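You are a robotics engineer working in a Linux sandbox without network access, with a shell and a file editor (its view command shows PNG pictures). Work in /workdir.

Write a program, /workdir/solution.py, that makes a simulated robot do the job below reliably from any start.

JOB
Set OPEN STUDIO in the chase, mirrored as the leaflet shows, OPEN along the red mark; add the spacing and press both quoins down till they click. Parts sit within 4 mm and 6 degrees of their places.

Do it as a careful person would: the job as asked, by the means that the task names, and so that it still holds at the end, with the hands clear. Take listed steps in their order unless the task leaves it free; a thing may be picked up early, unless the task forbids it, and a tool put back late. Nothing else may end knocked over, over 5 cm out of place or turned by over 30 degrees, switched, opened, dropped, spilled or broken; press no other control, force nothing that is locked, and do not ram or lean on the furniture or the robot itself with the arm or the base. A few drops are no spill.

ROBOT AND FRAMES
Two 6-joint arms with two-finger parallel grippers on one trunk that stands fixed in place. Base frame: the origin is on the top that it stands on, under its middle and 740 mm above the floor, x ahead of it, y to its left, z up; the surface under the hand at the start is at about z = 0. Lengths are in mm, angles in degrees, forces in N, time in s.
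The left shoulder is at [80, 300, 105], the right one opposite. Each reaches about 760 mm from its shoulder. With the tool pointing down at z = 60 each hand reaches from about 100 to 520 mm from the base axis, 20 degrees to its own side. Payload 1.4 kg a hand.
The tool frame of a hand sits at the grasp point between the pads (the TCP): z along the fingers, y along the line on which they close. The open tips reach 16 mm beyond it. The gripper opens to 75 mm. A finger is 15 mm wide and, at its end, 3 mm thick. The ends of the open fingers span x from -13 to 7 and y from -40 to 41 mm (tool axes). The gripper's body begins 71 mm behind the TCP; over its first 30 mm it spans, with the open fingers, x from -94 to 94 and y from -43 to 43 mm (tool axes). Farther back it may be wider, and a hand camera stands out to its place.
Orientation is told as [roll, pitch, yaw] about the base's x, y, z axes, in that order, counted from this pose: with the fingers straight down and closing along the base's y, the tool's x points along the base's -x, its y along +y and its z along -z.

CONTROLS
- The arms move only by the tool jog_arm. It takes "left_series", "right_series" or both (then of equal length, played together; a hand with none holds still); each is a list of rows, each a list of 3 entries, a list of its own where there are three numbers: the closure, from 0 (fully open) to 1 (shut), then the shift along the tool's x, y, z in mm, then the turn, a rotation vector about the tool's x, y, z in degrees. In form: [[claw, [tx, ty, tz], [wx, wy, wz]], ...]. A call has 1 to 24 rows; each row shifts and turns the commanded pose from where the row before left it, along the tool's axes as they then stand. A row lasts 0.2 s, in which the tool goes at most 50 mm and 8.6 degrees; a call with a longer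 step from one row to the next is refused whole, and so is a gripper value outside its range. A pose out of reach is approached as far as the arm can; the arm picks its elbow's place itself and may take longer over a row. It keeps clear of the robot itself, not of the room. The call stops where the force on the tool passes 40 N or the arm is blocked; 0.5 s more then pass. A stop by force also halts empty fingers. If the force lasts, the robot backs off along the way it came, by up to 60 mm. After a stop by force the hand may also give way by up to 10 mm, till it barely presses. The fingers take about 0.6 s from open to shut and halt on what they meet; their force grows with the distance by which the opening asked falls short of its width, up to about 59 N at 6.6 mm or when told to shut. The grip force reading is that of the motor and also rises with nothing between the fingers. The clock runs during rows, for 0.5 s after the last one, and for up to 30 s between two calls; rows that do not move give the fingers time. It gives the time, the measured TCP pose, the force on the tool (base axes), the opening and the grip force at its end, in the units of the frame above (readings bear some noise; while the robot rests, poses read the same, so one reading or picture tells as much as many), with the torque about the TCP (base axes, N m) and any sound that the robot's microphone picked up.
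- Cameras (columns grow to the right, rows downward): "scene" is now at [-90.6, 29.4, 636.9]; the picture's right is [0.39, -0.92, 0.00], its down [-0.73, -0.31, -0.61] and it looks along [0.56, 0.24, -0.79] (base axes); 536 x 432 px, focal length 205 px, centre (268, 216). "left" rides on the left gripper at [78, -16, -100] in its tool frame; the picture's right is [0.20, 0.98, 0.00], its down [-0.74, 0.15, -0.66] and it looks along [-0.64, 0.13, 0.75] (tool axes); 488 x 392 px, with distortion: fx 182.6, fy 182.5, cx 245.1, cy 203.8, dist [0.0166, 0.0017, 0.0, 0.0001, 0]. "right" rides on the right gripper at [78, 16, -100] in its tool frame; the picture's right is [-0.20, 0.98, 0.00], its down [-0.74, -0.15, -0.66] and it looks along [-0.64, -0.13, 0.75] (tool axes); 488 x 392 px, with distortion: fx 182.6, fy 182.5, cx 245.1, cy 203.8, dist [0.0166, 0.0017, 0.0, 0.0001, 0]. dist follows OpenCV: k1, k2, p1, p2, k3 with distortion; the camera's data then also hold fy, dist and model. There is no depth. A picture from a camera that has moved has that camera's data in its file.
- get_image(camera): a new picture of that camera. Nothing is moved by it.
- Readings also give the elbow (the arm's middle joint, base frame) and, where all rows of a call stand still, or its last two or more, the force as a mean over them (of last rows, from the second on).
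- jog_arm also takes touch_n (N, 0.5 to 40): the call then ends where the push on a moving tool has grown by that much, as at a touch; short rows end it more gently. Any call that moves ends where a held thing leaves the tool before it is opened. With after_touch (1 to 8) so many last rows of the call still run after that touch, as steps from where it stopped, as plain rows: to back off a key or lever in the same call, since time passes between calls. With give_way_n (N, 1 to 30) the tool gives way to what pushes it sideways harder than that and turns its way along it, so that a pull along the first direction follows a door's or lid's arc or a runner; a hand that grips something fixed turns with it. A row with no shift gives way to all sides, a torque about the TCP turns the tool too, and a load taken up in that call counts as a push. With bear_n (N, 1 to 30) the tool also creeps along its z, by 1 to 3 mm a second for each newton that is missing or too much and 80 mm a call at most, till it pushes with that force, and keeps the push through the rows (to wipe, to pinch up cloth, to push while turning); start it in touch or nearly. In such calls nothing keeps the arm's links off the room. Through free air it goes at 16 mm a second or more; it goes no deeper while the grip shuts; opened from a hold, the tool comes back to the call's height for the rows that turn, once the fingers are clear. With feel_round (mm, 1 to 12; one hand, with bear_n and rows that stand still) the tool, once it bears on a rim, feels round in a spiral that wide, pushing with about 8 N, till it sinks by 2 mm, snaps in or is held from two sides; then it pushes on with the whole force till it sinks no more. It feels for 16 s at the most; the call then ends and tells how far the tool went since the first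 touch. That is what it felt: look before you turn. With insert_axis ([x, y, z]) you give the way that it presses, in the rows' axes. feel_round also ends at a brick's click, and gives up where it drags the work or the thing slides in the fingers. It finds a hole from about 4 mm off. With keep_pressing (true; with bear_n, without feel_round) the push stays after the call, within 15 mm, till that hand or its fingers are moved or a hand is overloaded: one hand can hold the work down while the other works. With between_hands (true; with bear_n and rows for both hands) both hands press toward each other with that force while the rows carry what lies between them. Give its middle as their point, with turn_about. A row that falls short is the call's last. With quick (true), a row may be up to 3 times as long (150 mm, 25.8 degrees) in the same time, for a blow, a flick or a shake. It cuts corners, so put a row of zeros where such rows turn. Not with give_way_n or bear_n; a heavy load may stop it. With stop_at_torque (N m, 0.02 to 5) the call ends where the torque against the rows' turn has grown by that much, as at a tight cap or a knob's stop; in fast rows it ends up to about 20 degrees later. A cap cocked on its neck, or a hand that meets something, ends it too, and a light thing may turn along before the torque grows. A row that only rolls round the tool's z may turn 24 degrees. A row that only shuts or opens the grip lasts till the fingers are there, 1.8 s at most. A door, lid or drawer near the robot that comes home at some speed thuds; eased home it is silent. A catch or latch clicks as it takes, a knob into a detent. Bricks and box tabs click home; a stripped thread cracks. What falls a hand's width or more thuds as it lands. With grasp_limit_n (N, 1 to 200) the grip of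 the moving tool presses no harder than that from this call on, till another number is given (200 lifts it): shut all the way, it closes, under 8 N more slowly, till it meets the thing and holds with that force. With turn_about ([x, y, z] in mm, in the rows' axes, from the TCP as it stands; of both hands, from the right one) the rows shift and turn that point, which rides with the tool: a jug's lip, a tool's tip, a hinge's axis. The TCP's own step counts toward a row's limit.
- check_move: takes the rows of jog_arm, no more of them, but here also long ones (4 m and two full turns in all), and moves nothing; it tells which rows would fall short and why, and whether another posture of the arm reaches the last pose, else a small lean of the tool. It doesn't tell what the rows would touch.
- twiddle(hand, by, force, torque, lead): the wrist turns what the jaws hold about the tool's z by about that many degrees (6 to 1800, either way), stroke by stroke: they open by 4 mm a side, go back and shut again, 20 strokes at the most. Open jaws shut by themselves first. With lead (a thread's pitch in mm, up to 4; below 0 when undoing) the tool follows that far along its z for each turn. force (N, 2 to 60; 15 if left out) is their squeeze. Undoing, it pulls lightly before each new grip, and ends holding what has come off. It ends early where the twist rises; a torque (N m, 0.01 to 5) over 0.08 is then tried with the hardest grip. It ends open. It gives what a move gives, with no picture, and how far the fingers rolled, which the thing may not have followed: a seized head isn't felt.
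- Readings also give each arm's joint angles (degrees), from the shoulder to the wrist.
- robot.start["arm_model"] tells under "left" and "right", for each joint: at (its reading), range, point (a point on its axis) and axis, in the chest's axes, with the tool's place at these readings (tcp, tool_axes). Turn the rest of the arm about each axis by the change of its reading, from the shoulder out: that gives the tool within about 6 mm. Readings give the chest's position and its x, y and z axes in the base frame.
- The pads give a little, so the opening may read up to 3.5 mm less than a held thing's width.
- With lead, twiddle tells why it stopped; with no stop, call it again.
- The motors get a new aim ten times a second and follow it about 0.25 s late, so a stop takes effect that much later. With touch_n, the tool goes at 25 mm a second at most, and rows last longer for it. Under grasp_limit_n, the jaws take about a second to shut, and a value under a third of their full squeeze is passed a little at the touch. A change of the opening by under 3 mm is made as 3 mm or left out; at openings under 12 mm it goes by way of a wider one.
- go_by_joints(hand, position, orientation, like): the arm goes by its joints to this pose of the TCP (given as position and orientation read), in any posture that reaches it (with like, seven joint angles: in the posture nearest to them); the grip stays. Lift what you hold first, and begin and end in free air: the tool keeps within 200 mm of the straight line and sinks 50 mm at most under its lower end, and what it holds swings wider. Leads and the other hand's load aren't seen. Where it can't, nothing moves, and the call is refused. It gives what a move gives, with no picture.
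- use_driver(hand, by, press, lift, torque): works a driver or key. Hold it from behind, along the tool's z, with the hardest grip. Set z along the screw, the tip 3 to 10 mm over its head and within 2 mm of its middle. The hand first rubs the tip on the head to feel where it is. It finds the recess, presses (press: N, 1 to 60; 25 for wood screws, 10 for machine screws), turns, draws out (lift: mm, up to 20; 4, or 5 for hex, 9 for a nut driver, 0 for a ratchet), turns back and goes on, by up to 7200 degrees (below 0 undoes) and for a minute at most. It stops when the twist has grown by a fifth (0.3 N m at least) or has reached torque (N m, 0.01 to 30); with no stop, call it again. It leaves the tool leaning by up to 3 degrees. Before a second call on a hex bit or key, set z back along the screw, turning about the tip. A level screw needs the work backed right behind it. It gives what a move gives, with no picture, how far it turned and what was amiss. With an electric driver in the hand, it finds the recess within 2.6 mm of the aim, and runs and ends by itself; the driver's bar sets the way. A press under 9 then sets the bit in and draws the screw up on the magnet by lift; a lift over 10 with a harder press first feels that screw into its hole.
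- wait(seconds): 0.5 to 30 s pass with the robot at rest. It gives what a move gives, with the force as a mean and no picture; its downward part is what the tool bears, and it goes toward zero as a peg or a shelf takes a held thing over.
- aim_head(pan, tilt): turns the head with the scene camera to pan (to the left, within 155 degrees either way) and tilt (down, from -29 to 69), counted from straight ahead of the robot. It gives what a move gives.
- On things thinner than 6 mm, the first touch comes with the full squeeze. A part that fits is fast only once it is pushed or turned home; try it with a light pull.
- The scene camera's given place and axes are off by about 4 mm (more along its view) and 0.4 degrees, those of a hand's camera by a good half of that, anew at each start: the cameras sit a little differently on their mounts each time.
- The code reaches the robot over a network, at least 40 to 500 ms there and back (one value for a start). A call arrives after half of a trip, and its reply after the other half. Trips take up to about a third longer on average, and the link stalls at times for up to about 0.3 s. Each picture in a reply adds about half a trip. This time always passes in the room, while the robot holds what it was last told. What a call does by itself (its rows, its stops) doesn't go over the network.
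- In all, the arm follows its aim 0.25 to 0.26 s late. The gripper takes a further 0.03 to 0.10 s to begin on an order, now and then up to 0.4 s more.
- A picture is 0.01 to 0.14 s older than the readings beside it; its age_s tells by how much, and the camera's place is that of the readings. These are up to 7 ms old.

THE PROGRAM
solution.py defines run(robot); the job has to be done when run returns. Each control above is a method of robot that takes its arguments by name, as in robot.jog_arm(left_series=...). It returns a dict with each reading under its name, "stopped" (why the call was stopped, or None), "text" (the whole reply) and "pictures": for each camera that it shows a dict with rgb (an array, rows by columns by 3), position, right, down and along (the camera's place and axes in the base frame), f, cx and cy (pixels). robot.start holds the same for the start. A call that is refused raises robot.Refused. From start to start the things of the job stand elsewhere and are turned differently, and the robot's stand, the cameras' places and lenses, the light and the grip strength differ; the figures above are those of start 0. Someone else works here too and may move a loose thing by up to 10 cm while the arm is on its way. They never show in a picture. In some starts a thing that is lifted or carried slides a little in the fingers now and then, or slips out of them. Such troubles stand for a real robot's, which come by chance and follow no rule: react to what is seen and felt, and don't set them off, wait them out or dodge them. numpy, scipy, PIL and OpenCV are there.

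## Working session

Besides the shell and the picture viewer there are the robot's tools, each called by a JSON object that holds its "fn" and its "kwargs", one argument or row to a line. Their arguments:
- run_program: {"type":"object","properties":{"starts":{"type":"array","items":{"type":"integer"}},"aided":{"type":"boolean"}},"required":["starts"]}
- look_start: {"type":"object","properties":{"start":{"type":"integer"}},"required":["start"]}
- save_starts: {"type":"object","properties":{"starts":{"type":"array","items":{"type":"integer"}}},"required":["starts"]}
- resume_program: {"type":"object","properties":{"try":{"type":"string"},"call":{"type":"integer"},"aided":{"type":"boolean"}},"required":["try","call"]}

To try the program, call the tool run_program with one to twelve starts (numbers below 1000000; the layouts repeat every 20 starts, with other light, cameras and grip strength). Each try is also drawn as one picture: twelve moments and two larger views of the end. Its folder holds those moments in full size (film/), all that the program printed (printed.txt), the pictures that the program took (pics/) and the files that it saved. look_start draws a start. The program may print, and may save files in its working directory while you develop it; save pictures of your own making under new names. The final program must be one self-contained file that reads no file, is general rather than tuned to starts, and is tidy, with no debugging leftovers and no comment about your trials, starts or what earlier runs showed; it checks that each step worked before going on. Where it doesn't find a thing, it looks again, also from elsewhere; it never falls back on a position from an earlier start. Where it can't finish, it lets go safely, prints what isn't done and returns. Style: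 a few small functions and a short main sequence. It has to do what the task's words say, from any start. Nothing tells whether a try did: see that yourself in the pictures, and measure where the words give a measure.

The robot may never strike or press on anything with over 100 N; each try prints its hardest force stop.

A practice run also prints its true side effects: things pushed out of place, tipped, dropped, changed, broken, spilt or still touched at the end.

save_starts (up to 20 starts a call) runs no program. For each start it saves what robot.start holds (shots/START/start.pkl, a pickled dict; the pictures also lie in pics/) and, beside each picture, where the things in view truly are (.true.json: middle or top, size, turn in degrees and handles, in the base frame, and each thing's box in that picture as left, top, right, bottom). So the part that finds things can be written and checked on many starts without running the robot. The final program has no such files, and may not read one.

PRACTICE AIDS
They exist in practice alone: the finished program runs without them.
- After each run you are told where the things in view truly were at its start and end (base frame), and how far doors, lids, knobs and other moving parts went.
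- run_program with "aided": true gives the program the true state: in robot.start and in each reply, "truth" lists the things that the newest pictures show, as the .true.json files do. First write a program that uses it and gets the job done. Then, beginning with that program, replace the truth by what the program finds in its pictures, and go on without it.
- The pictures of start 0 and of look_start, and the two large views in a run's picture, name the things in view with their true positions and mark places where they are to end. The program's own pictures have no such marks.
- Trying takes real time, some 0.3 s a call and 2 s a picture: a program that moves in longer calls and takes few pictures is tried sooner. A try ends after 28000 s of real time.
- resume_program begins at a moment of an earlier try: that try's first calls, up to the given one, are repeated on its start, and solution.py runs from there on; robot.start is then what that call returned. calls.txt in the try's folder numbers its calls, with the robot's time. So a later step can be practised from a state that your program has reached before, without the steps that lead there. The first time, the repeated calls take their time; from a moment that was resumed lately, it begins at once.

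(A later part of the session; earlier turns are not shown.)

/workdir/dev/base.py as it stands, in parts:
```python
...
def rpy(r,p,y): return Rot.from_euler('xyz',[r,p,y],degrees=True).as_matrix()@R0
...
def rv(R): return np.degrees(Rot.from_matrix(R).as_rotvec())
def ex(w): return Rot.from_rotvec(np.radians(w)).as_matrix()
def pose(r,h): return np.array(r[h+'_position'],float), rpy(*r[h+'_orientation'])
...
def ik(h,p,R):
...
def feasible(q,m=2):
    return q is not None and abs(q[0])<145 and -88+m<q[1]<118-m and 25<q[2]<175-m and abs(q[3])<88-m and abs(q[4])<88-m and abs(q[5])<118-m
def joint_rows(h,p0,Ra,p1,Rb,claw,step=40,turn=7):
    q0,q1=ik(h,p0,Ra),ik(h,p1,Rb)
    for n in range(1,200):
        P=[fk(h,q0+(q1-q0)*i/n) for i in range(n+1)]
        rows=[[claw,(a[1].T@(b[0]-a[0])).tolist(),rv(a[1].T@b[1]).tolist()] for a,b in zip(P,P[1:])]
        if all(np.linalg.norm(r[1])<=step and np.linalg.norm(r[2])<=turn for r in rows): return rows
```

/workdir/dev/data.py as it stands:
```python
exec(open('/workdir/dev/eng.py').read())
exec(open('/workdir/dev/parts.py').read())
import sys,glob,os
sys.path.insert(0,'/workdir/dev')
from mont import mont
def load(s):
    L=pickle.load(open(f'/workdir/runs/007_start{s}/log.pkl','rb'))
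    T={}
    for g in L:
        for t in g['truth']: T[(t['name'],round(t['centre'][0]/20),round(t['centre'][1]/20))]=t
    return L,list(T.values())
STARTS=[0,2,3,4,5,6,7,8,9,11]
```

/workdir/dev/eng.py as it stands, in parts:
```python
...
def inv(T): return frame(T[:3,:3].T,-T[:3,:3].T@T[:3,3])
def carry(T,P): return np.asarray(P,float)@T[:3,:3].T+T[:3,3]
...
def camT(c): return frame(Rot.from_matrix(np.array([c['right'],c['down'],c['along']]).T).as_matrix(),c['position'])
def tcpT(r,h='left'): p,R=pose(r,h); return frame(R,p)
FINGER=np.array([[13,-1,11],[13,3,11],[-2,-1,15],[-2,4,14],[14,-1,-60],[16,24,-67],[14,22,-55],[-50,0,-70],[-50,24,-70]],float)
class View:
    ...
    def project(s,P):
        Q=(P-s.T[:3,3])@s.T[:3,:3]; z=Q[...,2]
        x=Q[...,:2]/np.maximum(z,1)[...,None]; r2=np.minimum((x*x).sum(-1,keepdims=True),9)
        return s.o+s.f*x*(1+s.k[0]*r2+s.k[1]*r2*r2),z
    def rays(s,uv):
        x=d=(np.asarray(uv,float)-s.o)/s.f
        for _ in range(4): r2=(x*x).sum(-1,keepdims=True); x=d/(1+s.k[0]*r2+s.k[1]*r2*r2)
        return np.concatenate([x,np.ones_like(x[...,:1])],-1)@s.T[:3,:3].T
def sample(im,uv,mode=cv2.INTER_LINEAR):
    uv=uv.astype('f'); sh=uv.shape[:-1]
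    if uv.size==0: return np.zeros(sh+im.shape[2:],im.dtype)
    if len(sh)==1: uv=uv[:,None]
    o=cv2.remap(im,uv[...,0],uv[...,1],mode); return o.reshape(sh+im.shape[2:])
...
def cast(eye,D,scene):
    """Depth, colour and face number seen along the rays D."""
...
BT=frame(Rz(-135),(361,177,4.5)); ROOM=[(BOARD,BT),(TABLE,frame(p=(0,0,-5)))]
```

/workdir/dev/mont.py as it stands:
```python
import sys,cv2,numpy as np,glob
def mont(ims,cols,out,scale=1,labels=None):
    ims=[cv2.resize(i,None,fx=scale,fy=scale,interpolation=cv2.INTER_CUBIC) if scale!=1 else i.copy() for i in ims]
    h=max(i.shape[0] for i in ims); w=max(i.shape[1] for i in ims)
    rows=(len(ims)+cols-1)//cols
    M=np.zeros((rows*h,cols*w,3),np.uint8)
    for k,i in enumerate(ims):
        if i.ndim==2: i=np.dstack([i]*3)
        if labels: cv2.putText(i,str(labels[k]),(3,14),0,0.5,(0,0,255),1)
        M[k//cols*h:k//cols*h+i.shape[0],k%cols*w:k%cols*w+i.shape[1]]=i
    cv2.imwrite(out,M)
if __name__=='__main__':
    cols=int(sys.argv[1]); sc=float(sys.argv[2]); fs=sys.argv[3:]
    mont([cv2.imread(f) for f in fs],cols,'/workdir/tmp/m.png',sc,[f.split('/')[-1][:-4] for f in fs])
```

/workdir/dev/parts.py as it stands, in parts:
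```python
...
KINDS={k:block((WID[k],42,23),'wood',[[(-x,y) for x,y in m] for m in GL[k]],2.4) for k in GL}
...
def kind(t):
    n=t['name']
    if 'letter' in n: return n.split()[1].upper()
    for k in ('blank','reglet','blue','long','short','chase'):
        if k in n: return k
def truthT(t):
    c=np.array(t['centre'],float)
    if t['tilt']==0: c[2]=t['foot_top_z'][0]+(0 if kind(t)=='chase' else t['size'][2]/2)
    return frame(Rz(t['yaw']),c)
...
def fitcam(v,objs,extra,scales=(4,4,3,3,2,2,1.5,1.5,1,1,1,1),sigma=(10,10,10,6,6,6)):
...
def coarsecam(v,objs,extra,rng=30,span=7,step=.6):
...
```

View /workdir/tmp/m.png

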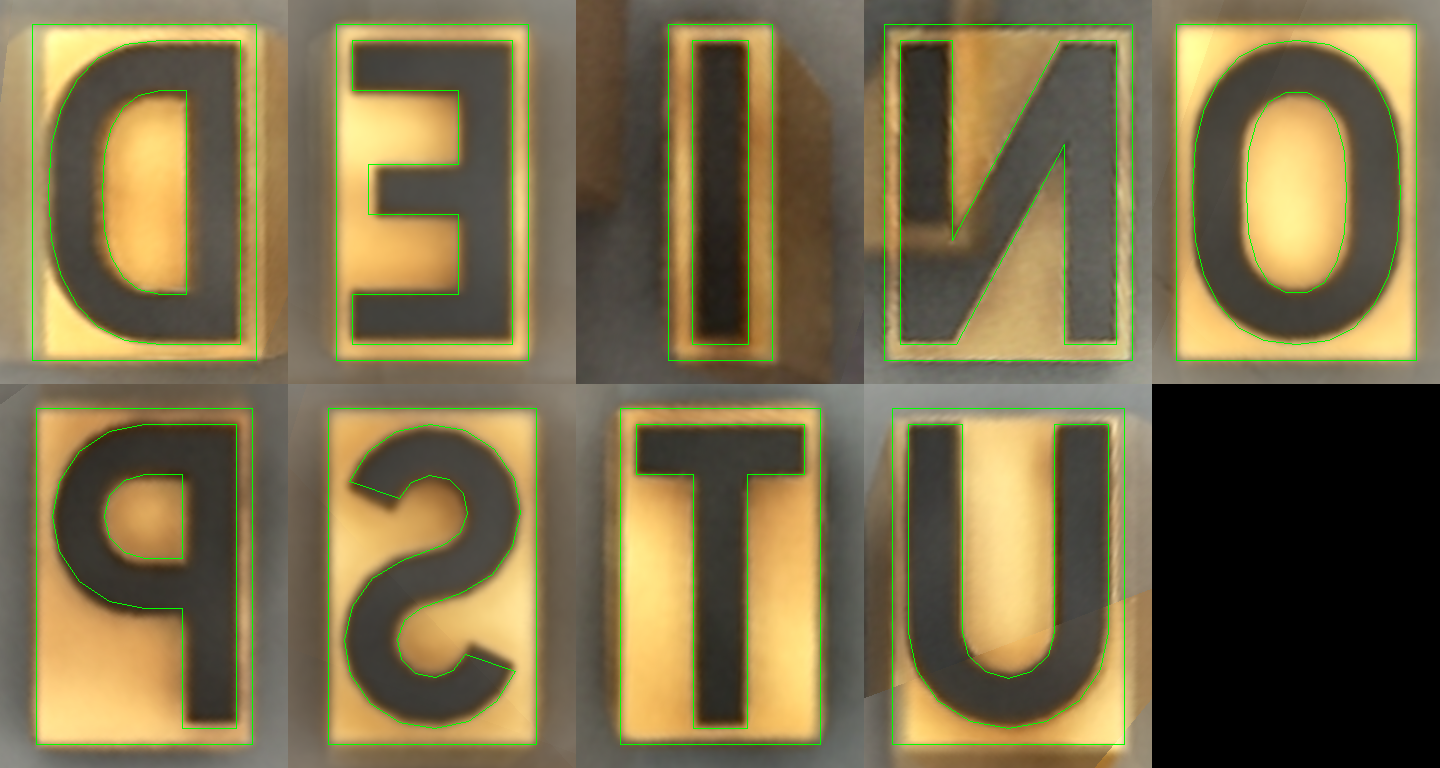

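```bash
cd /workdir; cat > tmp/t.py <<'E'
exec(open('/workdir/dev/data.py').read())
import json
c=[]
for s in STARTS:
    L,T=load(s)
    print(s,[(kind(t),t['tilt'],[int(z) for z in t['foot_top_z']]) for t in T if kind(t) and (t['tilt']>0 or 'quoin' in t['name'])])
    R=pickle.load(open('tmp/cams.pkl','rb'))[s]
    for i,g in enumerate(L[2:],2):
        v=View(g['pictures']['left'],R[i][0] if R[i][2]>.45 else None)
        for t in T:
            if 'quoin' in t['name']:
                a=np.radians(t['yaw']+(90 if 'short' in t['name'] else 0)); ax=np.array([np.cos(a),np.sin(a),0])
                for sg in(-1,1):
                    e=np.array(t['centre'])+sg*ax*max(t['size'])/2; d=v.T[:3,3]-e; uv,z=v.project(e); n=np.linalg.norm(d)
                    if z>20 and 15<uv[1]<165 and 30<uv[0]<450: c.append((sg*ax@d/n**3,v,uv,s,i,t['tilt']))
c.sort(key=lambda a:-a[0])
mont([cv2.getRectSubPix(a[1].rgb[:,:,::-1].copy(),(64,64),tuple(map(float,a[2]))) for a in c[:21]],7,'tmp/m.png',4,[a[3:] for a in c])
E
python tmp/t.py
```

```text
0 [('P', 90, [0, 27]), ('I', 24, [0, 38]), ('long', 0, [9, 30]), ('short', 90, [9, 25])]
2 [('reglet', 90, [0, 13]), ('long', 90, [9, 25]), ('short', 93, [0, 26]), ('D', 90, [0, 28])]
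3 [('N', 22, [0, 34]), ('U', 90, [0, 29]), ('O', 23, [0, 33]), ('long', 0, [9, 30])]
4 [('long', 0, [9, 30])]
5 [('P', 28, [0, 33]), ('S', 15, [0, 34]), ('long', 0, [9, 30])]
6 [('blank', 90, [0, 20]), ('P', 17, [0, 36]), ('N', 15, [0, 33]), ('U', 26, [0, 33]), ('long', 0, [9, 30])]
7 [('long', 0, [9, 30])]
8 [('E', 90, [0, 24]), ('N', 13, [0, 34]), ('long', 0, [9, 30])]
9 [('N', 13, [0, 34]), ('long', 0, [9, 30])]
11 [('O', 33, [-1, 35]), ('N', 24, [0, 33]), ('I', 90, [0, 13]), ('long', 0, [9, 30])]
```

View /workdir/tmp/m.png

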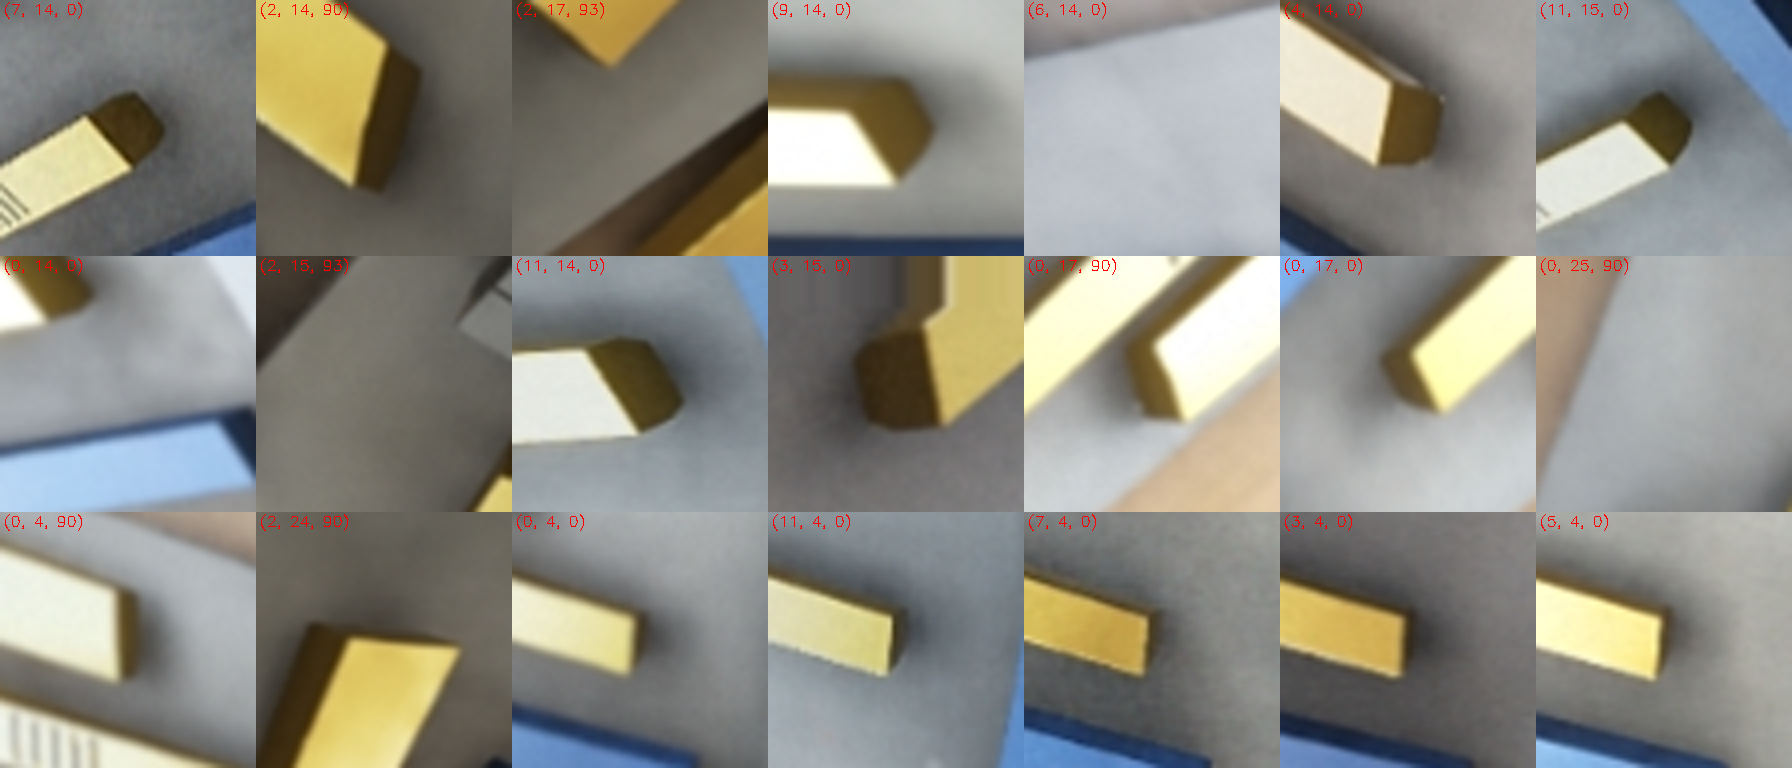

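```bash
cd /workdir; cat > tmp/t.py <<'E'
exec(open('/workdir/dev/data.py').read())
ims=[]
for s in STARTS:
    L,T=load(s); v=View(L[1]['pictures']['scene'])
    y,x=np.meshgrid(np.arange(750,-350,-2.8),np.arange(950,-100,-2.8))
    ims.append(sample(v.rgb[:,:,::-1],v.project(np.stack([x,y,0*x+5],-1))[0],cv2.INTER_CUBIC))
    print(s,v.T[:3,3].round(),[(t['name'],t['centre'],t['size'],t['yaw'],t['tilt']) for t in T if not kind(t)])
mont(ims,5,'tmp/m.png',1,STARTS)
E
python tmp/t.py; python - <<'E'
import json,glob
for f in sorted(glob.glob('/workdir/shots/*/pics/*scene.true.json'))[:1]:
    d=json.load(open(f)); print(type(d), str(d)[:600])
E
```

```text
0 [-91.  29. 637.] []
2 [-88.  12. 634.] []
3 [-89.  18. 634.] []
4 [-95.  33. 634.] []
5 [-95.  25. 630.] []
6 [-88.  23. 637.] []
7 [-86.  12. 637.] []
8 [-94.  32. 635.] []
9 [-96.  26. 629.] []
11 [-100.   33.  629.] []
<class 'dict'> {'time_s': 0.0, 'things': [{'name': 'type chase', 'centre': [297.0, 209.0, 17.0], 'size': [198.0, 160.0, 16.0], 'yaw': -134.0, 'tilt': 0, 'foot_top_z': [9.0, 25.0], 'box': [235, 201, 297, 259]}, {'name': 'blank spacing block', 'centre': [329.0, 400.0, 9.0], 'size': [20.0, 42.0, 18.0], 'yaw': 88.0, 'tilt': 0, 'foot_top_z': [0.0, 18.0], 'box': [221, 202, 229, 213]}, {'name': 'letter o block', 'centre': [394.0, 97.0, 21.0], 'size': [30.0, 42.0, 23.0], 'yaw': 67.0, 'tilt': 0, 'foot_top_z': [9.0, 32.0], 'box': [295, 211, 309, 224]}, {'name': 'letter p block', 'centre': [628.0, 394.0, 14.0], 'size':
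```

View /workdir/tmp/m.png

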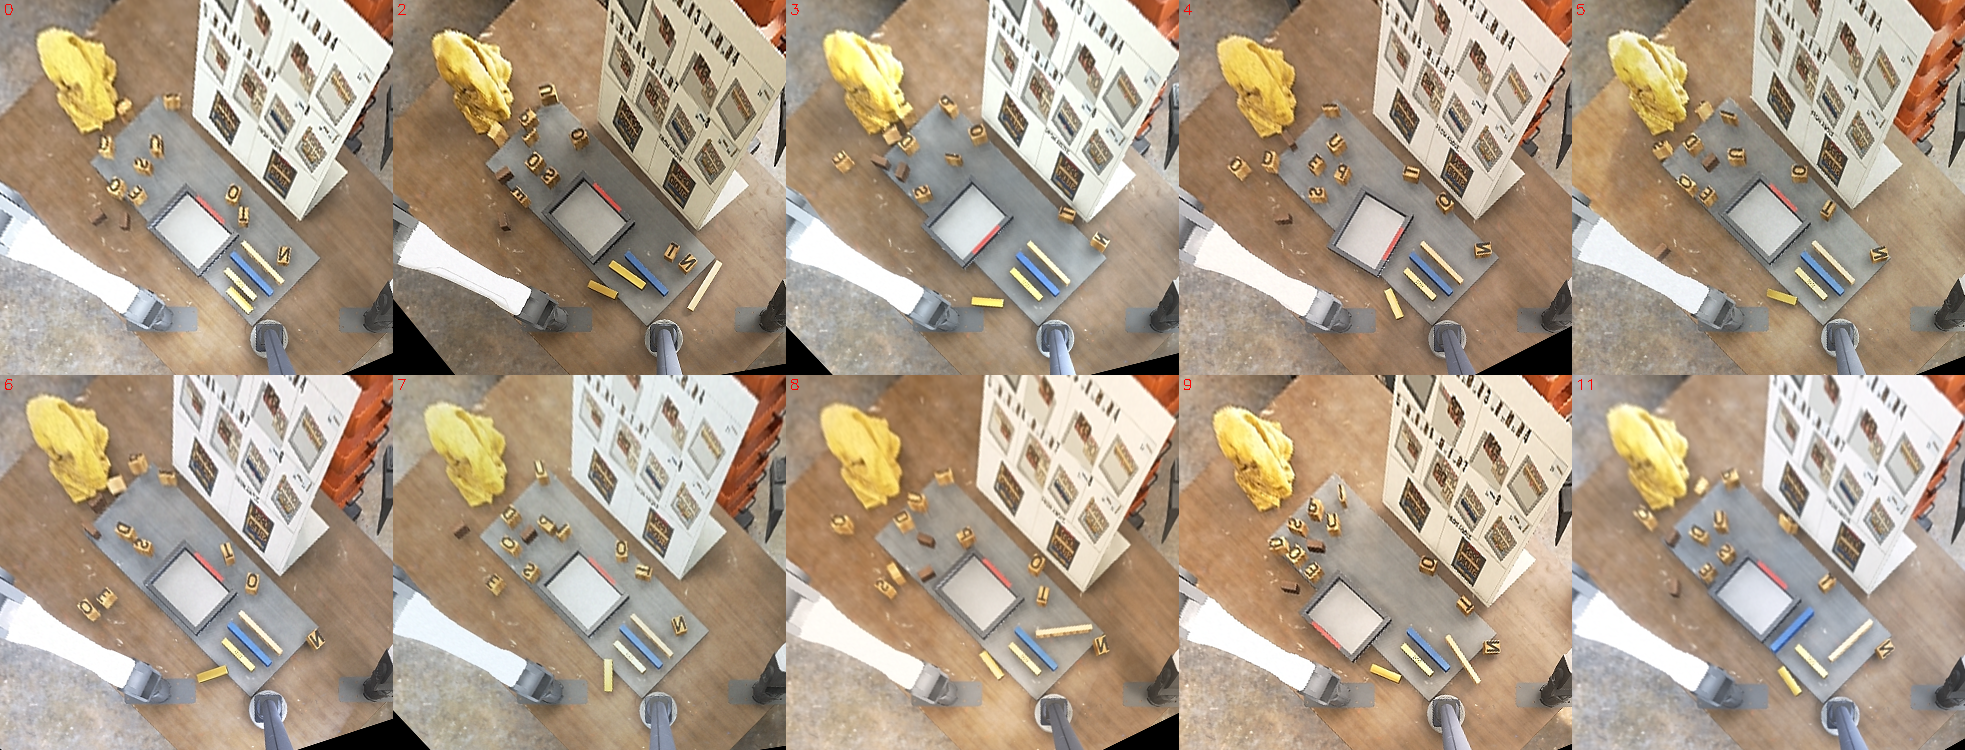

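```bash
cd /workdir; cat > tmp/t.py <<'E'
exec(open('/workdir/dev/data.py').read())
np.set_printoptions(precision=2,suppress=True,linewidth=170)
R=pickle.load(open('tmp/cams.pkl','rb')); acc={}; ims=[]
for s in STARTS:
    L,T=load(s); ks=[(kind(t),truthT(t)) for t in T if kind(t) and t['tilt']==0]; per={}
    for i in range(3,11):
        o=R[s][i]; g=L[i]
        if o[2]<.5: continue
        v=View(g['pictures']['left'],o[0],tool=tcpT(g),opening=g['left_gripper_width'])
        uv=np.stack(np.meshgrid(np.arange(488),np.arange(200)),-1).reshape(-1,2); D=v.rays(uv)
        d,c,f=cast(v.T[:3,3],D,[(KINDS[k],M) for k,M in ks]+ROOM); P=v.T[:3,3]+D*d[:,None]
        f=f.reshape(200,488).astype('f'); ok=(cv2.erode(f,np.ones((3,3)))==cv2.dilate(f,np.ones((3,3))))&(v.free[:200]>0)&(np.abs(carry(inv(BT),P)[:,:2]-[0,-60]).reshape(200,488,2)<[420,200]).all(-1)
        for n in np.unique(f[ok]).astype(int):
            if n<0: continue
            k=(['let' if len(k)==1 else k for k,_ in ks]+['board','table'])[n//100-1]; r=n%100
            k+=' mark' if r==99 else (' floor' if k=='chase' and r<3 else ' top' if r%3==2 else ' side')
            per.setdefault(k,[]).append(v.rgb[:200][ok&(f==n)])
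    w=np.median(np.vstack(per['board top']),0); print(s,w,np.median(np.vstack(per['table top']),0),end='; ')
    for k in per: acc.setdefault(k,[]).append(np.vstack(per[k])/w*120)
    for i in (1,4,9):
        if s not in (2,5,9): continue
        im=list(L[i]['pictures'].values())[0]['rgb']; im=im[90:340,20:508] if i==1 else im[:250]
        l=np.log(cv2.GaussianBlur(im.astype('f'),(0,0),1)+8); y=2*l[...,1]-l[...,0]-l[...,2]
        ims.append(np.clip(128+(y-np.median(y))*400,0,255).astype(np.uint8))
print()
for k in sorted(acc):
    a=np.vstack(acc[k]); l=np.log(a+8); print('%-12s'%k,np.median(a,0).round(),'lum',np.percentile(a.mean(1),[10,90]).round(),'y',np.percentile(2*l[:,1]-l[:,0]-l[:,2],[10,50,90]),'rb',np.percentile(l[:,0]-l[:,2],[10,50,90]))
mont(ims,3,'tmp/m.png',1)
E
python tmp/t.py
```

```text
0 [146. 146. 142.] [162. 136. 111.]; 2 [108. 104.  94.] [123.  99.  72.]; 3 [119. 117. 116.] [125. 101.  81.]; 4 [144. 141. 137.] [151. 123. 100.]; 5 [167. 166. 158.] [185. 151. 117.]; 6 [148. 153. 156.] [166. 141. 117.]; 7 [168. 167. 159.] [175. 147. 116.]; 8 [181. 181. 174.] [206. 175. 138.]; 9 [160. 162. 155.] [166. 138. 109.]; 11 [139. 149. 154.] [151. 133. 112.]; 
blank side   [70. 55. 44.] lum [39. 71.] y [-0.07 -0.04 -0.  ] rb [0.31 0.42 0.5 ]
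blank top    [135. 108.  88.] lum [ 95. 135.] y [-0.05 -0.03 -0.01] rb [0.32 0.4  0.46]
blue side    [28. 42. 66.] lum [36. 58.] y [-0.15 -0.09 -0.03] rb [-0.88 -0.7  -0.53]
blue top     [ 94. 130. 174.] lum [119. 153.] y [-0.05  0.01  0.06] rb [-0.7  -0.58 -0.44]
board side   [98. 97. 98.] lum [ 56. 124.] y [-0.03 -0.01  0.01] rb [-0.03  0.    0.05]
board top    [120. 120. 120.] lum [ 93. 145.] y [-0.02 -0.    0.02] rb [-0.03 -0.    0.03]
chase floor  [172. 171. 175.] lum [148. 198.] y [-0.03 -0.01  0.  ] rb [-0.05 -0.02  0.04]
chase mark   [183.  94.  89.] lum [108. 137.] y [-0.83 -0.59 -0.45] rb [0.5  0.7  0.97]
chase side   [55. 57. 60.] lum [42. 84.] y [-0.07 -0.03  0.  ] rb [-0.13 -0.07 -0.  ]
chase top    [114. 115. 119.] lum [ 95. 138.] y [-0.04 -0.02 -0.01] rb [-0.07 -0.04 -0.01]
let mark     [79. 74. 70.] lum [62. 88.] y [-0.03 -0.    0.04] rb [0.02 0.09 0.27]
let side     [109.  82.  51.] lum [ 60. 109.] y [0.1  0.17 0.21] rb [0.57 0.69 0.78]
let top      [173. 149. 103.] lum [114. 169.] y [0.11 0.18 0.24] rb [0.33 0.5  0.63]
long side    [74. 64. 45.] lum [48. 79.] y [0.04 0.16 0.35] rb [0.21 0.46 0.74]
long top     [187. 182. 131.] lum [138. 193.] y [-0.    0.25  0.51] rb [-0.01  0.34  0.7 ]
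reglet side  [111.  90.  66.] lum [ 72. 106.] y [0.03 0.09 0.13] rb [0.32 0.49 0.61]
reglet top   [187. 179. 160.] lum [159. 207.] y [0.01 0.05 0.13] rb [0.02 0.16 0.25]
table top    [130. 108.  89.] lum [ 83. 144.] y [-0.02  0.01  0.05] rb [0.12 0.32 0.45]
```

View /workdir/tmp/m.png

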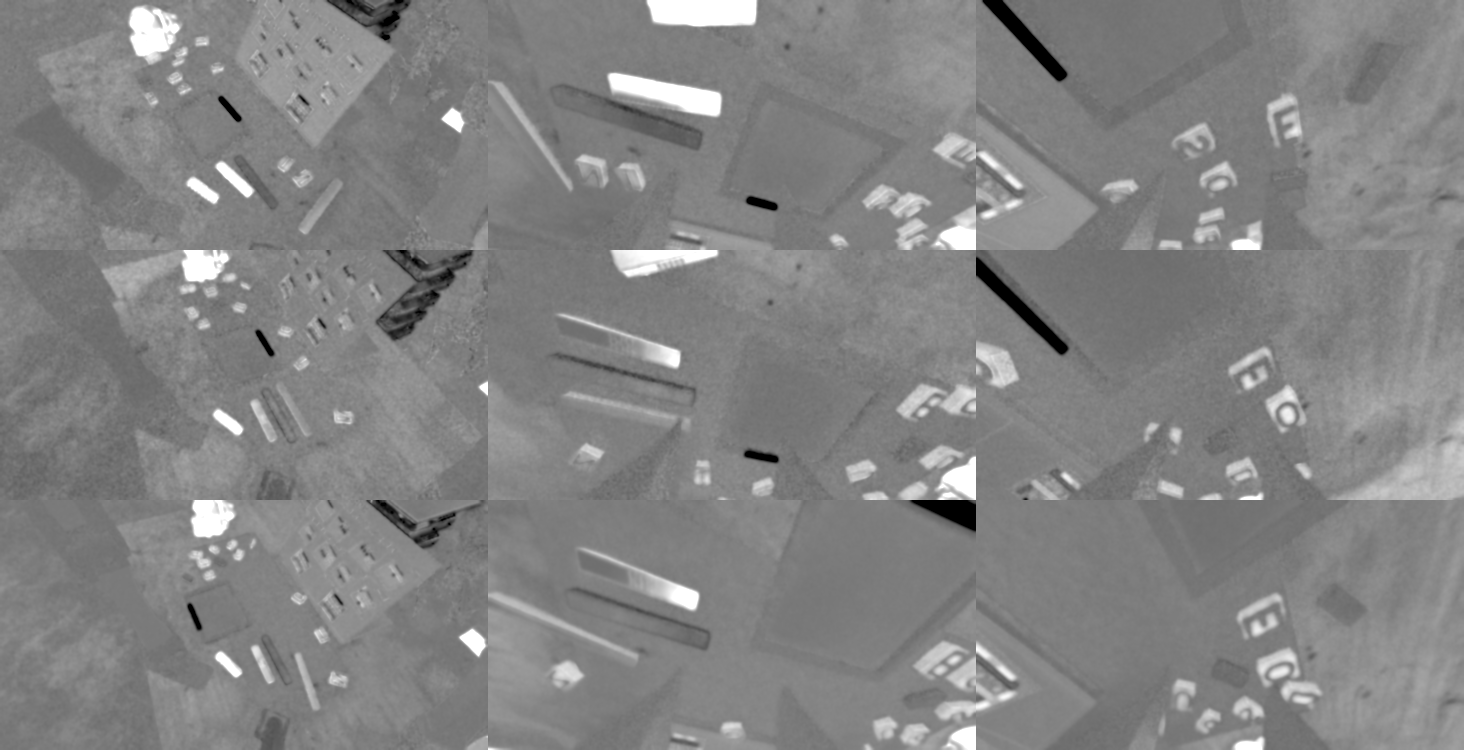

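```bash
cd /workdir; cat > dev/e3.py <<'E'
def run(robot):
    np.set_printoptions(precision=1,suppress=True,linewidth=170)
    r=robot.start; log=[r]; cmd=list(pose(r,'left'))
    def jog(rows,**k):
        for i in range(0,len(rows),24): r=robot.jog_arm(left_series=rows[i:i+24],**k)
        return r
    def go(p,R,claw=1,hold=2):
        p=np.array(p,float); r=jog(joint_rows('left',cmd[0],cmd[1],p,R,claw,45,8)+[[claw,[0,0,0],[0,0,0]]]*hold); cmd[:]=[p,R]; return r
    def pic(r,tag):
        g=robot.get_image(camera='left'); g.update({k:v for k,v in r.items() if k not in g}); g['tag']=tag; log.append(g)
    def err(r): p,R=pose(r,'left'); return np.r_[p-cmd[0],rv(R@cmd[1].T)]
    ch=np.array([t for t in robot.start['truth'] if 'chase' in t['name']][0]['centre']); c=np.r_[ch[:2],60]; R=rpy(0,0,-44)
    try:
        go(c+[0,0,40],R); print('arrive',err(go(c,R)))
        for ax in range(3):
            o=[]
            for d in [1,1,1,1,1,1,-1,-1,-1,-1,-1,-1,-1,-1,1,1]:
                r=go(cmd[0]+np.eye(3)[ax]*d,R,hold=0); o.append(pose(r,'left')[0][ax]-c[ax])
            print(ax,np.array(o))
        print(r['text'])
        for tilt,claw in [((0,0),1),((0,20),1),((0,-20),1),((0,-35),1),((20,0),1),((-20,0),1),((0,0),.5),((30,0),.5),((-30,0),.5)]:
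            Rt=rpy(0,0,-15)@ex([tilt[0],tilt[1],0])
            if not feasible(ik('left',c,Rt)): print('no',tilt); continue
            go(c,Rt,claw); r0=go(c-[0,0,15],Rt,claw)
            r=robot.jog_arm(left_series=[[claw,(Rt.T@[0,0,-1.5]).tolist(),[0,0,0]]]*24,touch_n=5)
            print(tilt,claw,r['stopped'],r['left_position'],r['left_wrist_force'],r0['left_wrist_force']); pic(r,(tilt,claw))
            r=robot.jog_arm(left_series=[[claw,(Rt.T@[0,0,-2]).tolist(),[0,0,0]]]*2); print('  deeper',r['left_position'],r['left_wrist_force']); pic(r,(tilt,claw,'deep'))
            r=robot.jog_arm(left_series=[[claw,(Rt.T@[0,0,10]).tolist(),[0,0,0]]]*2+[[claw,[0,0,0],[0,0,0]]]); print('  up20',r['left_position'])
            cmd[:]=pose(r,'left')
        go(c+[0,0,40],R)
    finally:
        pickle.dump(log,open('log.pkl','wb'))
E
cat dev/base.py dev/e3.py > solution.py
```

```text
(no output)
```

{"fn": "run_program", "kwargs": {
  "starts": [5],
  "aided": true
}}

```text
start 5: the program ran to its end; ended at 146 s after 114 calls; force stops 0; side effects: none; picture: runs/008_start5/film.png
truly, at the start (base frame, mm): type chase middle [332.0, 205.0, 17.0], turned -135.0 degrees; blank spacing block middle [487.0, 354.0, 18.0], turned -135.0 degrees; letter o block middle [453.0, 108.0, 21.0], turned -3.0 degrees; letter p block middle [632.0, 374.0, 16.0], turned -135.0 degrees; letter e block middle [390.0, 359.0, 21.0], turned -135.0 degrees; letter n block middle [231.0, -108.0, 21.0], turned 15.0 degrees; blank spacing block middle [246.0, 496.0, 9.0], turned 45.0 degrees; letter s block middle [525.0, 488.0, 17.0], turned -172.0 degrees; letter t block middle [353.0, 30.0, 21.0], turned 57.0 degrees; letter u block middle [500.0, 279.0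, 21.0], turned 178.0 degrees; letter d block middle [533.0, 400.0, 21.0], turned -135.0 degrees; letter i block middle [607.0, 301.0, 21.0], turned -16.0 degrees; letter o block middle [422.0, 415.0, 21.0], turned -40.0 degrees; pale wooden reglet middle [209.0, 17.0, 18.0], turned -135.0 degrees; blue furniture bar middle [180.0, 47.0, 18.0], turned -135.0 degrees; long quoin middle [149.0, 77.0, 20.0], turned -135.0 degrees
truly, at the end (base frame, mm): type chase middle [332.0, 205.0, 17.0], turned -135.0 degrees; blank spacing block middle [487.0, 354.0, 18.0], turned -135.0 degrees; letter o block middle [453.0, 108.0, 21.0], turned -3.0 degrees; letter p block middle [632.0, 374.0, 16.0], turned -135.0 degrees; letter e block middle [390.0, 359.0, 21.0], turned -135.0 degrees; letter n block middle [231.0, -108.0, 21.0], turned 15.0 degrees; blank spacing block middle [246.0, 496.0, 9.0], turned 45.0 degrees; letter s block middle [525.0, 488.0, 17.0], turned -172.0 degrees; letter t block middle [353.0, 30.0, 21.0], turned 57.0 degrees; letter d block middle [533.0, 400.0, 21.0], turned -135.0 degrees; letter i block middle [607.0, 301.0, 21.0], turned -16.0 degrees; letter o block middle [422.0, 415.0, 21.0], turned -40.0 degrees; pale wooden reglet middle [209.0, 17.0, 18.0], turned -135.0 degrees; blue furniture bar middle [180.0, 47.0, 18.0], turned -135.0 degrees; long quoin middle [149.0, 77.0, 20.0], turned -135.0 degrees; short quoin middle [118.0, 159.0, 12.0], turned 142.0 degrees
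 [332.4, 204.7, 28.4] [-0.7, -0.1, 1.8]
  up20 [331.1, 205.8, 42.4]
(0, 20) 1 stopped in row 4 (left hand): the force on the tool changed by as much as was asked; the commanded pose now lies on the row's line, as far along as the tool got [333.0, 204.4, 45.9] [-1.2, -0.9, -0.4] [-0.1, -0.6, 0.4]
  deeper [333.7, 204.6, 44.7] [0.7, -0.8, 1.1]
  up20 [332.0, 205.0, 59.4]
(0, -20) 1 stopped in row 18 (left hand): the force on the tool changed by as much as was asked; the commanded pose now lies on the row's line, as far along as the tool got [333.7, 203.5, 29.8] [-0.1, 0.6, -0.7] [-0.1, 0.6, 0.0]
  deeper [333.7, 203.4, 29.6] [0.0, -0.3, 3.6]
  up20 [332.5, 204.3, 42.4]
(0, -35) 1 stopped in row 17 (left hand): the force on the tool changed by as much as was asked; the commanded pose now lies on the row's line, as far along as the tool got [332.9, 204.4, 29.6] [-1.3, 1.1, 0.4] [0.1, -0.4, 0.5]
  deeper [333.8, 205.1, 29.5] [-0.5, -0.9, 4.5]
  up20 [331.1, 205.2, 44.1]
(20, 0) 1 stopped in row 16 (left hand): the force on the tool changed by as much as was asked; the commanded pose now lies on the row's line, as far along as the tool got [333.5, 204.9, 30.2] [0.1, -0.1, 0.1] [-0.8, -0.5, 0.2]
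  deeper [333.6, 204.6, 29.8] [-2.0, 0.6, 2.0]
  up20 [331.2, 205.4, 41.9]
(-20, 0) 1 stopped in row 20 (left hand): the force on the tool changed by as much as was asked; the commanded pose now lies on the row's line, as far along as the tool got [333.9, 203.7, 27.4] [3.1, -1.7, -0.1] [-0.3, -0.7, 0.9]
  deeper [335.4, 204.1, 27.1] [0.0, 0.3, 2.6]
  up20 [333.7, 204.7, 39.4]
(0, 0) 0.5 stopped in row 17 (left hand): the force on the tool changed by as much as was asked; the commanded pose now lies on the row's line, as far along as the tool got [332.9, 204.9, 29.5] [0.5, -0.3, 1.0] [0.1, -0.8, -0.6]
  deeper [332.9, 204.5, 29.2] [3.4, -0.3, 3.6]
  up20 [331.6, 205.9, 44.1]
(30, 0) 0.5 stopped in row 9 (left hand): the force on the tool changed by as much as was asked; the commanded pose now lies on the row's line, as far along as the tool got [333.5, 203.6, 39.6] [-0.4, -0.3, 0.7] [-4.4, -1.0, 0.7]
  deeper [333.9, 203.9, 39.3] [1.8, 0.2, 2.2]
  up20 [331.4, 204.0, 54.1]
(-30, 0) 0.5 stopped in row 12 (left hand): the force on the tool changed by as much as was asked; the commanded pose now lies on the row's line, as far along as the tool got [332.6, 204.8, 36.5] [-0.3, -1.6, 0.5] [0.3, 0.1, 0.7]
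  deeper [332.6, 204.7, 36.2] [-1.2, 1.1, 2.1]
  up20 [331.7, 205.9, 48.8]
```

```bash
cd /workdir; head -24 runs/008_start5/printed.txt | cut -c1-300; cat > tmp/t.py <<'E'
exec(open('/workdir/dev/data.py').read())
np.set_printoptions(precision=1,suppress=True,linewidth=170)
L=pickle.load(open('runs/008_start5/log.pkl','rb')); _,T=load(5)
objs=[(KINDS[kind(t)],truthT(t)) for t in T if kind(t) and t['tilt']==0]; ims=[]
for g in L[1:]:
    v=View(g['pictures']['left'],tool=tcpT(g),opening=g['left_gripper_width'])
    coarsecam(v,objs,ROOM); H,sc,n=fitcam(v,objs,ROOM)
    tc=tcpT(g); true=v.T@inv(camT(g['pictures']['left']))@tc
    print(g['tag'],'%.2f'%sc,true[:3,3]-[0,0,13.5],true[2,:3]*100,g['left_gripper_width'],true[:3,3]-tc[:3,3])
    ims.append(v.rgb[:260,:,::-1])
mont(ims[::2],3,'tmp/m.png')
E
python tmp/t.py
```

```text
arrive [ 2.   2.   0.6 -0.2 -0.2 -0.1]
0 [ 1.9  1.8  2.1  2.5  4.8  5.6  5.4  5.3  4.4  3.5  3.   1.5  0.4 -1.1 -1.1 -1. ]
1 [ 1.4  1.1  2.   2.6  3.2  3.8  3.6  3.7  3.2  2.5  2.   2.   0.2 -0.6 -0.2 -0.2]
2 [-1.1 -0.1  0.6  1.7  1.9  2.8  2.7  2.7  2.7  2.4  2.4  1.6  0.1 -1.4 -1.3 -0.9]
t: 51.0
left_position: [331.4, 205.2, 59.1]
left_orientation: [-0.1, -0.1, -43.9]
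left_wrist_force: [0.2, 0.0, -0.4]
left_moment: [-0.03, 0.0, 0.0]
left_gripper_width: 0.0
left_grasp_force: 43.0
left_joint angles: [22.4, 13.9, 0.0, 104.1, 62.0, 89.9, -21.5]
left_elbow: [136.9, 268.0, 361.0]
right_position: [396.9, -296.3, 118.5]
right_orientation: [0.3, 2.2, 0.1]
right_wrist_force: [0.3, -0.2, 0.0]
right_moment: [0.03, -0.01, 0.0]
right_gripper_width: 74.9
right_grasp_force: 0.1
right_joint angles: [0.4, 26.7, 0.0, 73.5, 82.1, 89.7, 0.3]
right_elbow: [198.9, -298.8, 341.0]
left joints allow a turn about the tool's z of: [100.0, -150.0]
chest position: [0.0, 0.0, 105.1]
chest axes: [[1.0, 0.0, 0.0], [0.0, 1.0, 0.0], [0.0, 0.0, 1.0]]
((0, 0), 1) 0.60 [333.8 206.1  15. ] [   0.1    2.7 -100. ] 0.0 [ 2.2  1.1 -0.7]
((0, 0), 1, 'deep') 0.61 [334.3 206.   14.4] [  -0.3    2.7 -100. ] 0.0 [ 1.9  1.3 -0.5]
((0, 20), 1) 0.58 [335.9 206.1  30.2] [ 31.1   3.4 -95. ] 0.0 [ 2.9  1.7 -2.2]
((0, 20), 1, 'deep') 0.57 [336.3 205.9  29.1] [ 31.2   3.3 -94.9] 0.0 [ 2.6  1.3 -2.1]
((0, -20), 1) 0.55 [336.  206.1  16.1] [-35.    1.9 -93.7] 0.0 [ 2.3  2.6 -0.2]
((0, -20), 1, 'deep') 0.54 [336.  206.1  16.1] [-35.    1.9 -93.7] 0.0 [ 2.3  2.7 -0. ]
((0, -35), 1) 0.53 [335.1 207.5  16.5] [-57.9   2.5 -81.5] 0.0 [2.2 3.1 0.4]
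((0, -35), 1, 'deep') 0.53 [336.3 208.2  16.7] [-58.3   2.5 -81.2] 0.0 [2.5 3.1 0.7]
((20, 0), 1) 0.57 [335.1 206.6  14. ] [ -1.3 -30.9 -95.1] 0.0 [ 1.6  1.7 -2.7]
((20, 0), 1, 'deep') 0.56 [335.4 206.3  13.7] [ -1.2 -31.2 -95. ] 0.0 [ 1.8  1.7 -2.6]
((-20, 0), 1) 0.59 [337.4 205.   14.6] [ -1.1  36.6 -93.1] 0.0 [3.5 1.3 0.7]
((-20, 0), 1, 'deep') 0.60 [339.1 205.9  14.6] [ -1.7  37.1 -92.9] 0.0 [3.7 1.8 1. ]
((0, 0), 0.5) 0.60 [335.1 206.3  15.2] [ -1.1   3.1 -99.9] 38.0 [ 2.2  1.4 -0.8]
((0, 0), 0.5, 'deep') 0.60 [335.1 206.3  15.1] [ -1.1   3.1 -99.9] 38.0 [ 2.2  1.8 -0.6]
((30, 0), 0.5) 0.63 [335.4 205.5  23. ] [ -1.2 -47.5 -88. ] 38.0 [ 1.9  1.9 -3.1]
((30, 0), 0.5, 'deep') 0.64 [335.4 205.4  23. ] [ -1.2 -47.5 -88. ] 38.0 [ 1.5  1.5 -2.8]
((-30, 0), 0.5) 0.61 [336.7 205.6  24.1] [ -1.5  51.9 -85.4] 38.0 [4.1 0.8 1.1]
((-30, 0), 0.5, 'deep') 0.60 [336.8 205.9  24. ] [ -1.3  52.1 -85.3] 38.0 [4.2 1.2 1.3]
```

```bash
cd /workdir; cat > tmp/t.py <<'E'
exec(open('/workdir/dev/data.py').read())
np.set_printoptions(precision=2,suppress=True,linewidth=190)
for s in STARTS:
    L,T=load(s); Q=np.array([ik('left',*g['cmd']) for g in L[2:]]); A=np.array([ik('left',*pose(g,'left')) for g in L[2:]])
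    d=np.diff(Q,axis=0); e=(Q-A)[1:]; o=[]
    for j in range(6):
        m=np.abs(d[:,j])>2; X=np.c_[np.sign(d[m,j]),np.ones(m.sum())]; x=np.linalg.lstsq(X,e[m,j],rcond=None)[0]; o.append((x[0],x[1],(e[m,j]-X@x).std()))
    o=np.array(o); print(s,'band',o[:,0],'bias',o[:,1],'sd',o[:,2])
print(np.c_[np.sign(d),e][:14])
E
python tmp/t.py
```

```text
0 band [ 0.08  0.56  0.72 -0.38  0.17  0.31] bias [-0.07  0.17 -0.42  0.36 -0.08 -0.15] sd [0.17 0.57 0.99 0.92 0.13 0.25]
2 band [0.1  0.35 0.3  0.23 0.18 0.27] bias [ 0.05  0.22 -0.18 -0.08 -0.06  0.  ] sd [0.2  0.35 0.61 0.39 0.   0.19]
3 band [ 0.16  0.06 -0.06  0.56  0.17  0.28] bias [-0.04 -0.03  0.18 -0.17 -0.03 -0.11] sd [0.19 0.7  1.48 0.64 0.16 0.17]
4 band [ 0.04  0.36  0.13 -0.02  0.17  0.29] bias [ 0.03  0.2  -0.43  0.18 -0.05 -0.1 ] sd [0.15 0.43 0.96 0.5  0.02 0.16]
5 band [0.09 0.18 0.06 0.21 0.26 0.24] bias [ 0.09 -0.04  0.01  0.06  0.09 -0.06] sd [0.18 0.5  0.85 0.45 0.1  0.24]
6 band [0.1  0.39 0.11 0.18 0.23 0.26] bias [-0.02 -0.13 -0.2   0.15 -0.02 -0.06] sd [0.17 0.61 1.23 0.57 0.12 0.13]
7 band [ 0.1   0.12 -0.09  0.33  0.26  0.22] bias [-0.04 -0.15  0.21 -0.06 -0.08 -0.19] sd [0.25 0.71 1.04 0.54 0.13 0.23]
8 band [0.04 0.34 0.32 0.03 0.21 0.22] bias [-0.1   0.01 -0.23  0.16  0.07 -0.08] sd [0.18 0.44 0.87 0.57 0.07 0.18]
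9 band [0.04 0.26 0.11 0.23 0.23 0.28] bias [ 0.07  0.   -0.3   0.14 -0.02  0.06] sd [0.14 0.43 1.04 0.51 0.06 0.15]
11 band [0.03 0.23 0.21 0.12 0.15 0.23] bias [-0.04 -0.24  0.12 -0.01  0.01  0.  ] sd [0.21 0.45 0.95 0.56 0.14 0.14]
[[-1.   -1.    1.    1.    0.    0.    0.16 -0.5  -0.1   0.5  -0.1   0.36]
 [-1.   -1.    1.    0.    0.   -1.   -0.08 -0.05  0.07  0.08 -0.2   0.22]
 [-1.   -1.    1.   -1.    0.    1.    0.24  0.07  0.03  0.1   0.1   0.44]
 [ 1.    1.   -1.    1.    0.    0.    0.02  0.16 -0.59  0.83 -0.   -0.38]
 [ 1.    0.    0.    0.    0.    0.   -0.16  0.03 -0.58  0.75  0.2  -0.26]
 [ 1.   -1.    1.   -1.    0.    0.   -0.1   0.11  0.38 -0.09  0.2  -0.2 ]
 [ 1.    0.   -1.    1.    0.    0.    0.05 -0.13  0.33 -0.39  0.2   0.05]
 [ 1.    1.    0.    0.    0.    0.   -0.55 -0.01 -0.13  0.14  0.2  -0.55]
 [-1.    1.   -1.   -1.    0.    0.   -0.36  0.45 -2.04  1.09 -0.28 -0.25]
 [-1.    1.   -1.   -1.    0.    0.    0.01 -1.26  1.67 -1.31 -0.05  0.1 ]
 [-1.    1.    0.   -1.    0.    0.   -0.14 -0.77  1.2  -0.63 -0.15  0.33]
 [-1.   -1.    1.   -1.   -1.    1.   -0.2  -0.96  2.35 -0.85 -0.44  0.15]
 [-1.   -1.    1.   -1.    1.    1.   -0.2  -0.48  0.53 -0.35  0.23  0.23]
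 [ 1.    1.   -1.    1.   -1.   -1.   -0.15  0.25 -0.41  0.17  0.02 -0.49]]
```

```bash
cd /workdir; cat > tmp/t.py <<'E'
exec(open('/workdir/dev/data.py').read())
np.set_printoptions(precision=1,suppress=True,linewidth=190)
R=pickle.load(open('tmp/cams.pkl','rb')); ims=[]; acc=0; w=1e-6
for s in STARTS:
    L,T=load(s); G=[]
    for i in range(2,14):
        g=L[i]; im=np.log(g['pictures']['left']['rgb'].astype('f')+15); m=np.sqrt((cv2.Sobel(im,-1,1,0)**2+cv2.Sobel(im,-1,0,1)**2).sum(2)); G.append(m/(m+1))
        o=R[s][i]
        if o[2]>.52:
            v=View(g['pictures']['left'],o[0],tool=tcpT(g),opening=75); x,y=np.meshgrid(np.arange(-360,360,.5),np.arange(170,-170,-.5)); P=carry(BT,np.stack([x,y,0*x+4.5],-1))
            uv,z=v.project(P); k=((sample(v.free,uv,0)>0)&(z>50))*(200/np.linalg.norm(P-v.T[:3,3],axis=-1))**4; c=sample(v.rgb,uv).astype('f')
            acc=acc+k*(c[...,0]-c[...,2])/(c.mean(2)+5); w=w+k
    G=np.median(G,0); mt=inv(tcpT(g))@camT(g['pictures']['left']); print(s,mt[:3,3],rv(mt[:3,:3]),g['pictures']['left']['f'],g['pictures']['left']['cx'],g['pictures']['left']['cy'])
    if s in (0,3):
        v=View(g['pictures']['left'],mt); im=cv2.cvtColor(cv2.resize((G[150:300,60:420]*300).clip(0,255).astype(np.uint8),None,fx=2.6,fy=2.6,interpolation=cv2.INTER_CUBIC),cv2.COLOR_GRAY2BGR)
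        for sd in(-1,1):
            for p in v.project((FINGER+[0,37.5,0])*[1,sd,1])[0]: cv2.circle(im,tuple(((p-[60,150]+.5)*2.6).astype(int).tolist()),3,(0,0,255),-1)
        ims.append(im)
a=acc/w
def cross(p,x): m=(np.median(p[:15])+np.median(p[-15:]))/2; return x[np.argmin(np.abs(p-m))]
X=np.arange(-360,360,.5);Y=np.arange(170,-170,-.5)
print('x',[[cross(np.median(a[r:r+80,sl],0),X[sl]) for r in(110,300,490)] for sl in(slice(20,130),slice(-130,-20))])
print('y',[[cross(np.median(a[sl,r:r+200],1),Y[sl]) for r in(120,600,1100)] for sl in(slice(30,130),slice(-130,-30))])
mont(ims,2,'tmp/m.png')
E
python tmp/t.py
```

```text
0 [  77.8  -16.  -100.1] [-34.4 -28.1  74.7] 182.6 245.1 203.8
2 [ 78.1 -15.6 -99.5] [-34.3 -27.8  74.8] 182.6 245.1 203.8
3 [  78.7  -14.6 -100.5] [-34.3 -28.   74.6] 182.6 245.1 203.8
4 [  78.6  -16.8 -100.2] [-34.4 -28.   74.7] 182.6 245.1 203.8
5 [  78.6  -16.9 -100.3] [-34.3 -28.   74.6] 182.6 245.1 203.8
6 [ 79.  -16.9 -99.6] [-34.3 -27.7  74.7] 182.6 245.1 203.8
7 [ 77.7 -17.1 -99.9] [-34.4 -28.   74.8] 182.6 245.1 203.8
8 [  77.5  -14.8 -100.2] [-34.5 -27.9  74.6] 182.6 245.1 203.8
9 [  78.9  -17.  -100.6] [-34.3 -27.9  74.7] 182.6 245.1 203.8
11 [ 77.8 -17.4 -99.5] [-34.4 -28.1  74.7] 182.6 245.1 203.8
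x [[np.float64(-319.5), np.float64(-319.5), np.float64(-319.0)], [np.float64(320.0), np.float64(321.0), np.float64(348.5)]]
y [[np.float64(136.5), np.float64(134.5), np.float64(136.0)], [np.float64(-136.5), np.float64(-137.5), np.float64(-136.5)]]
```

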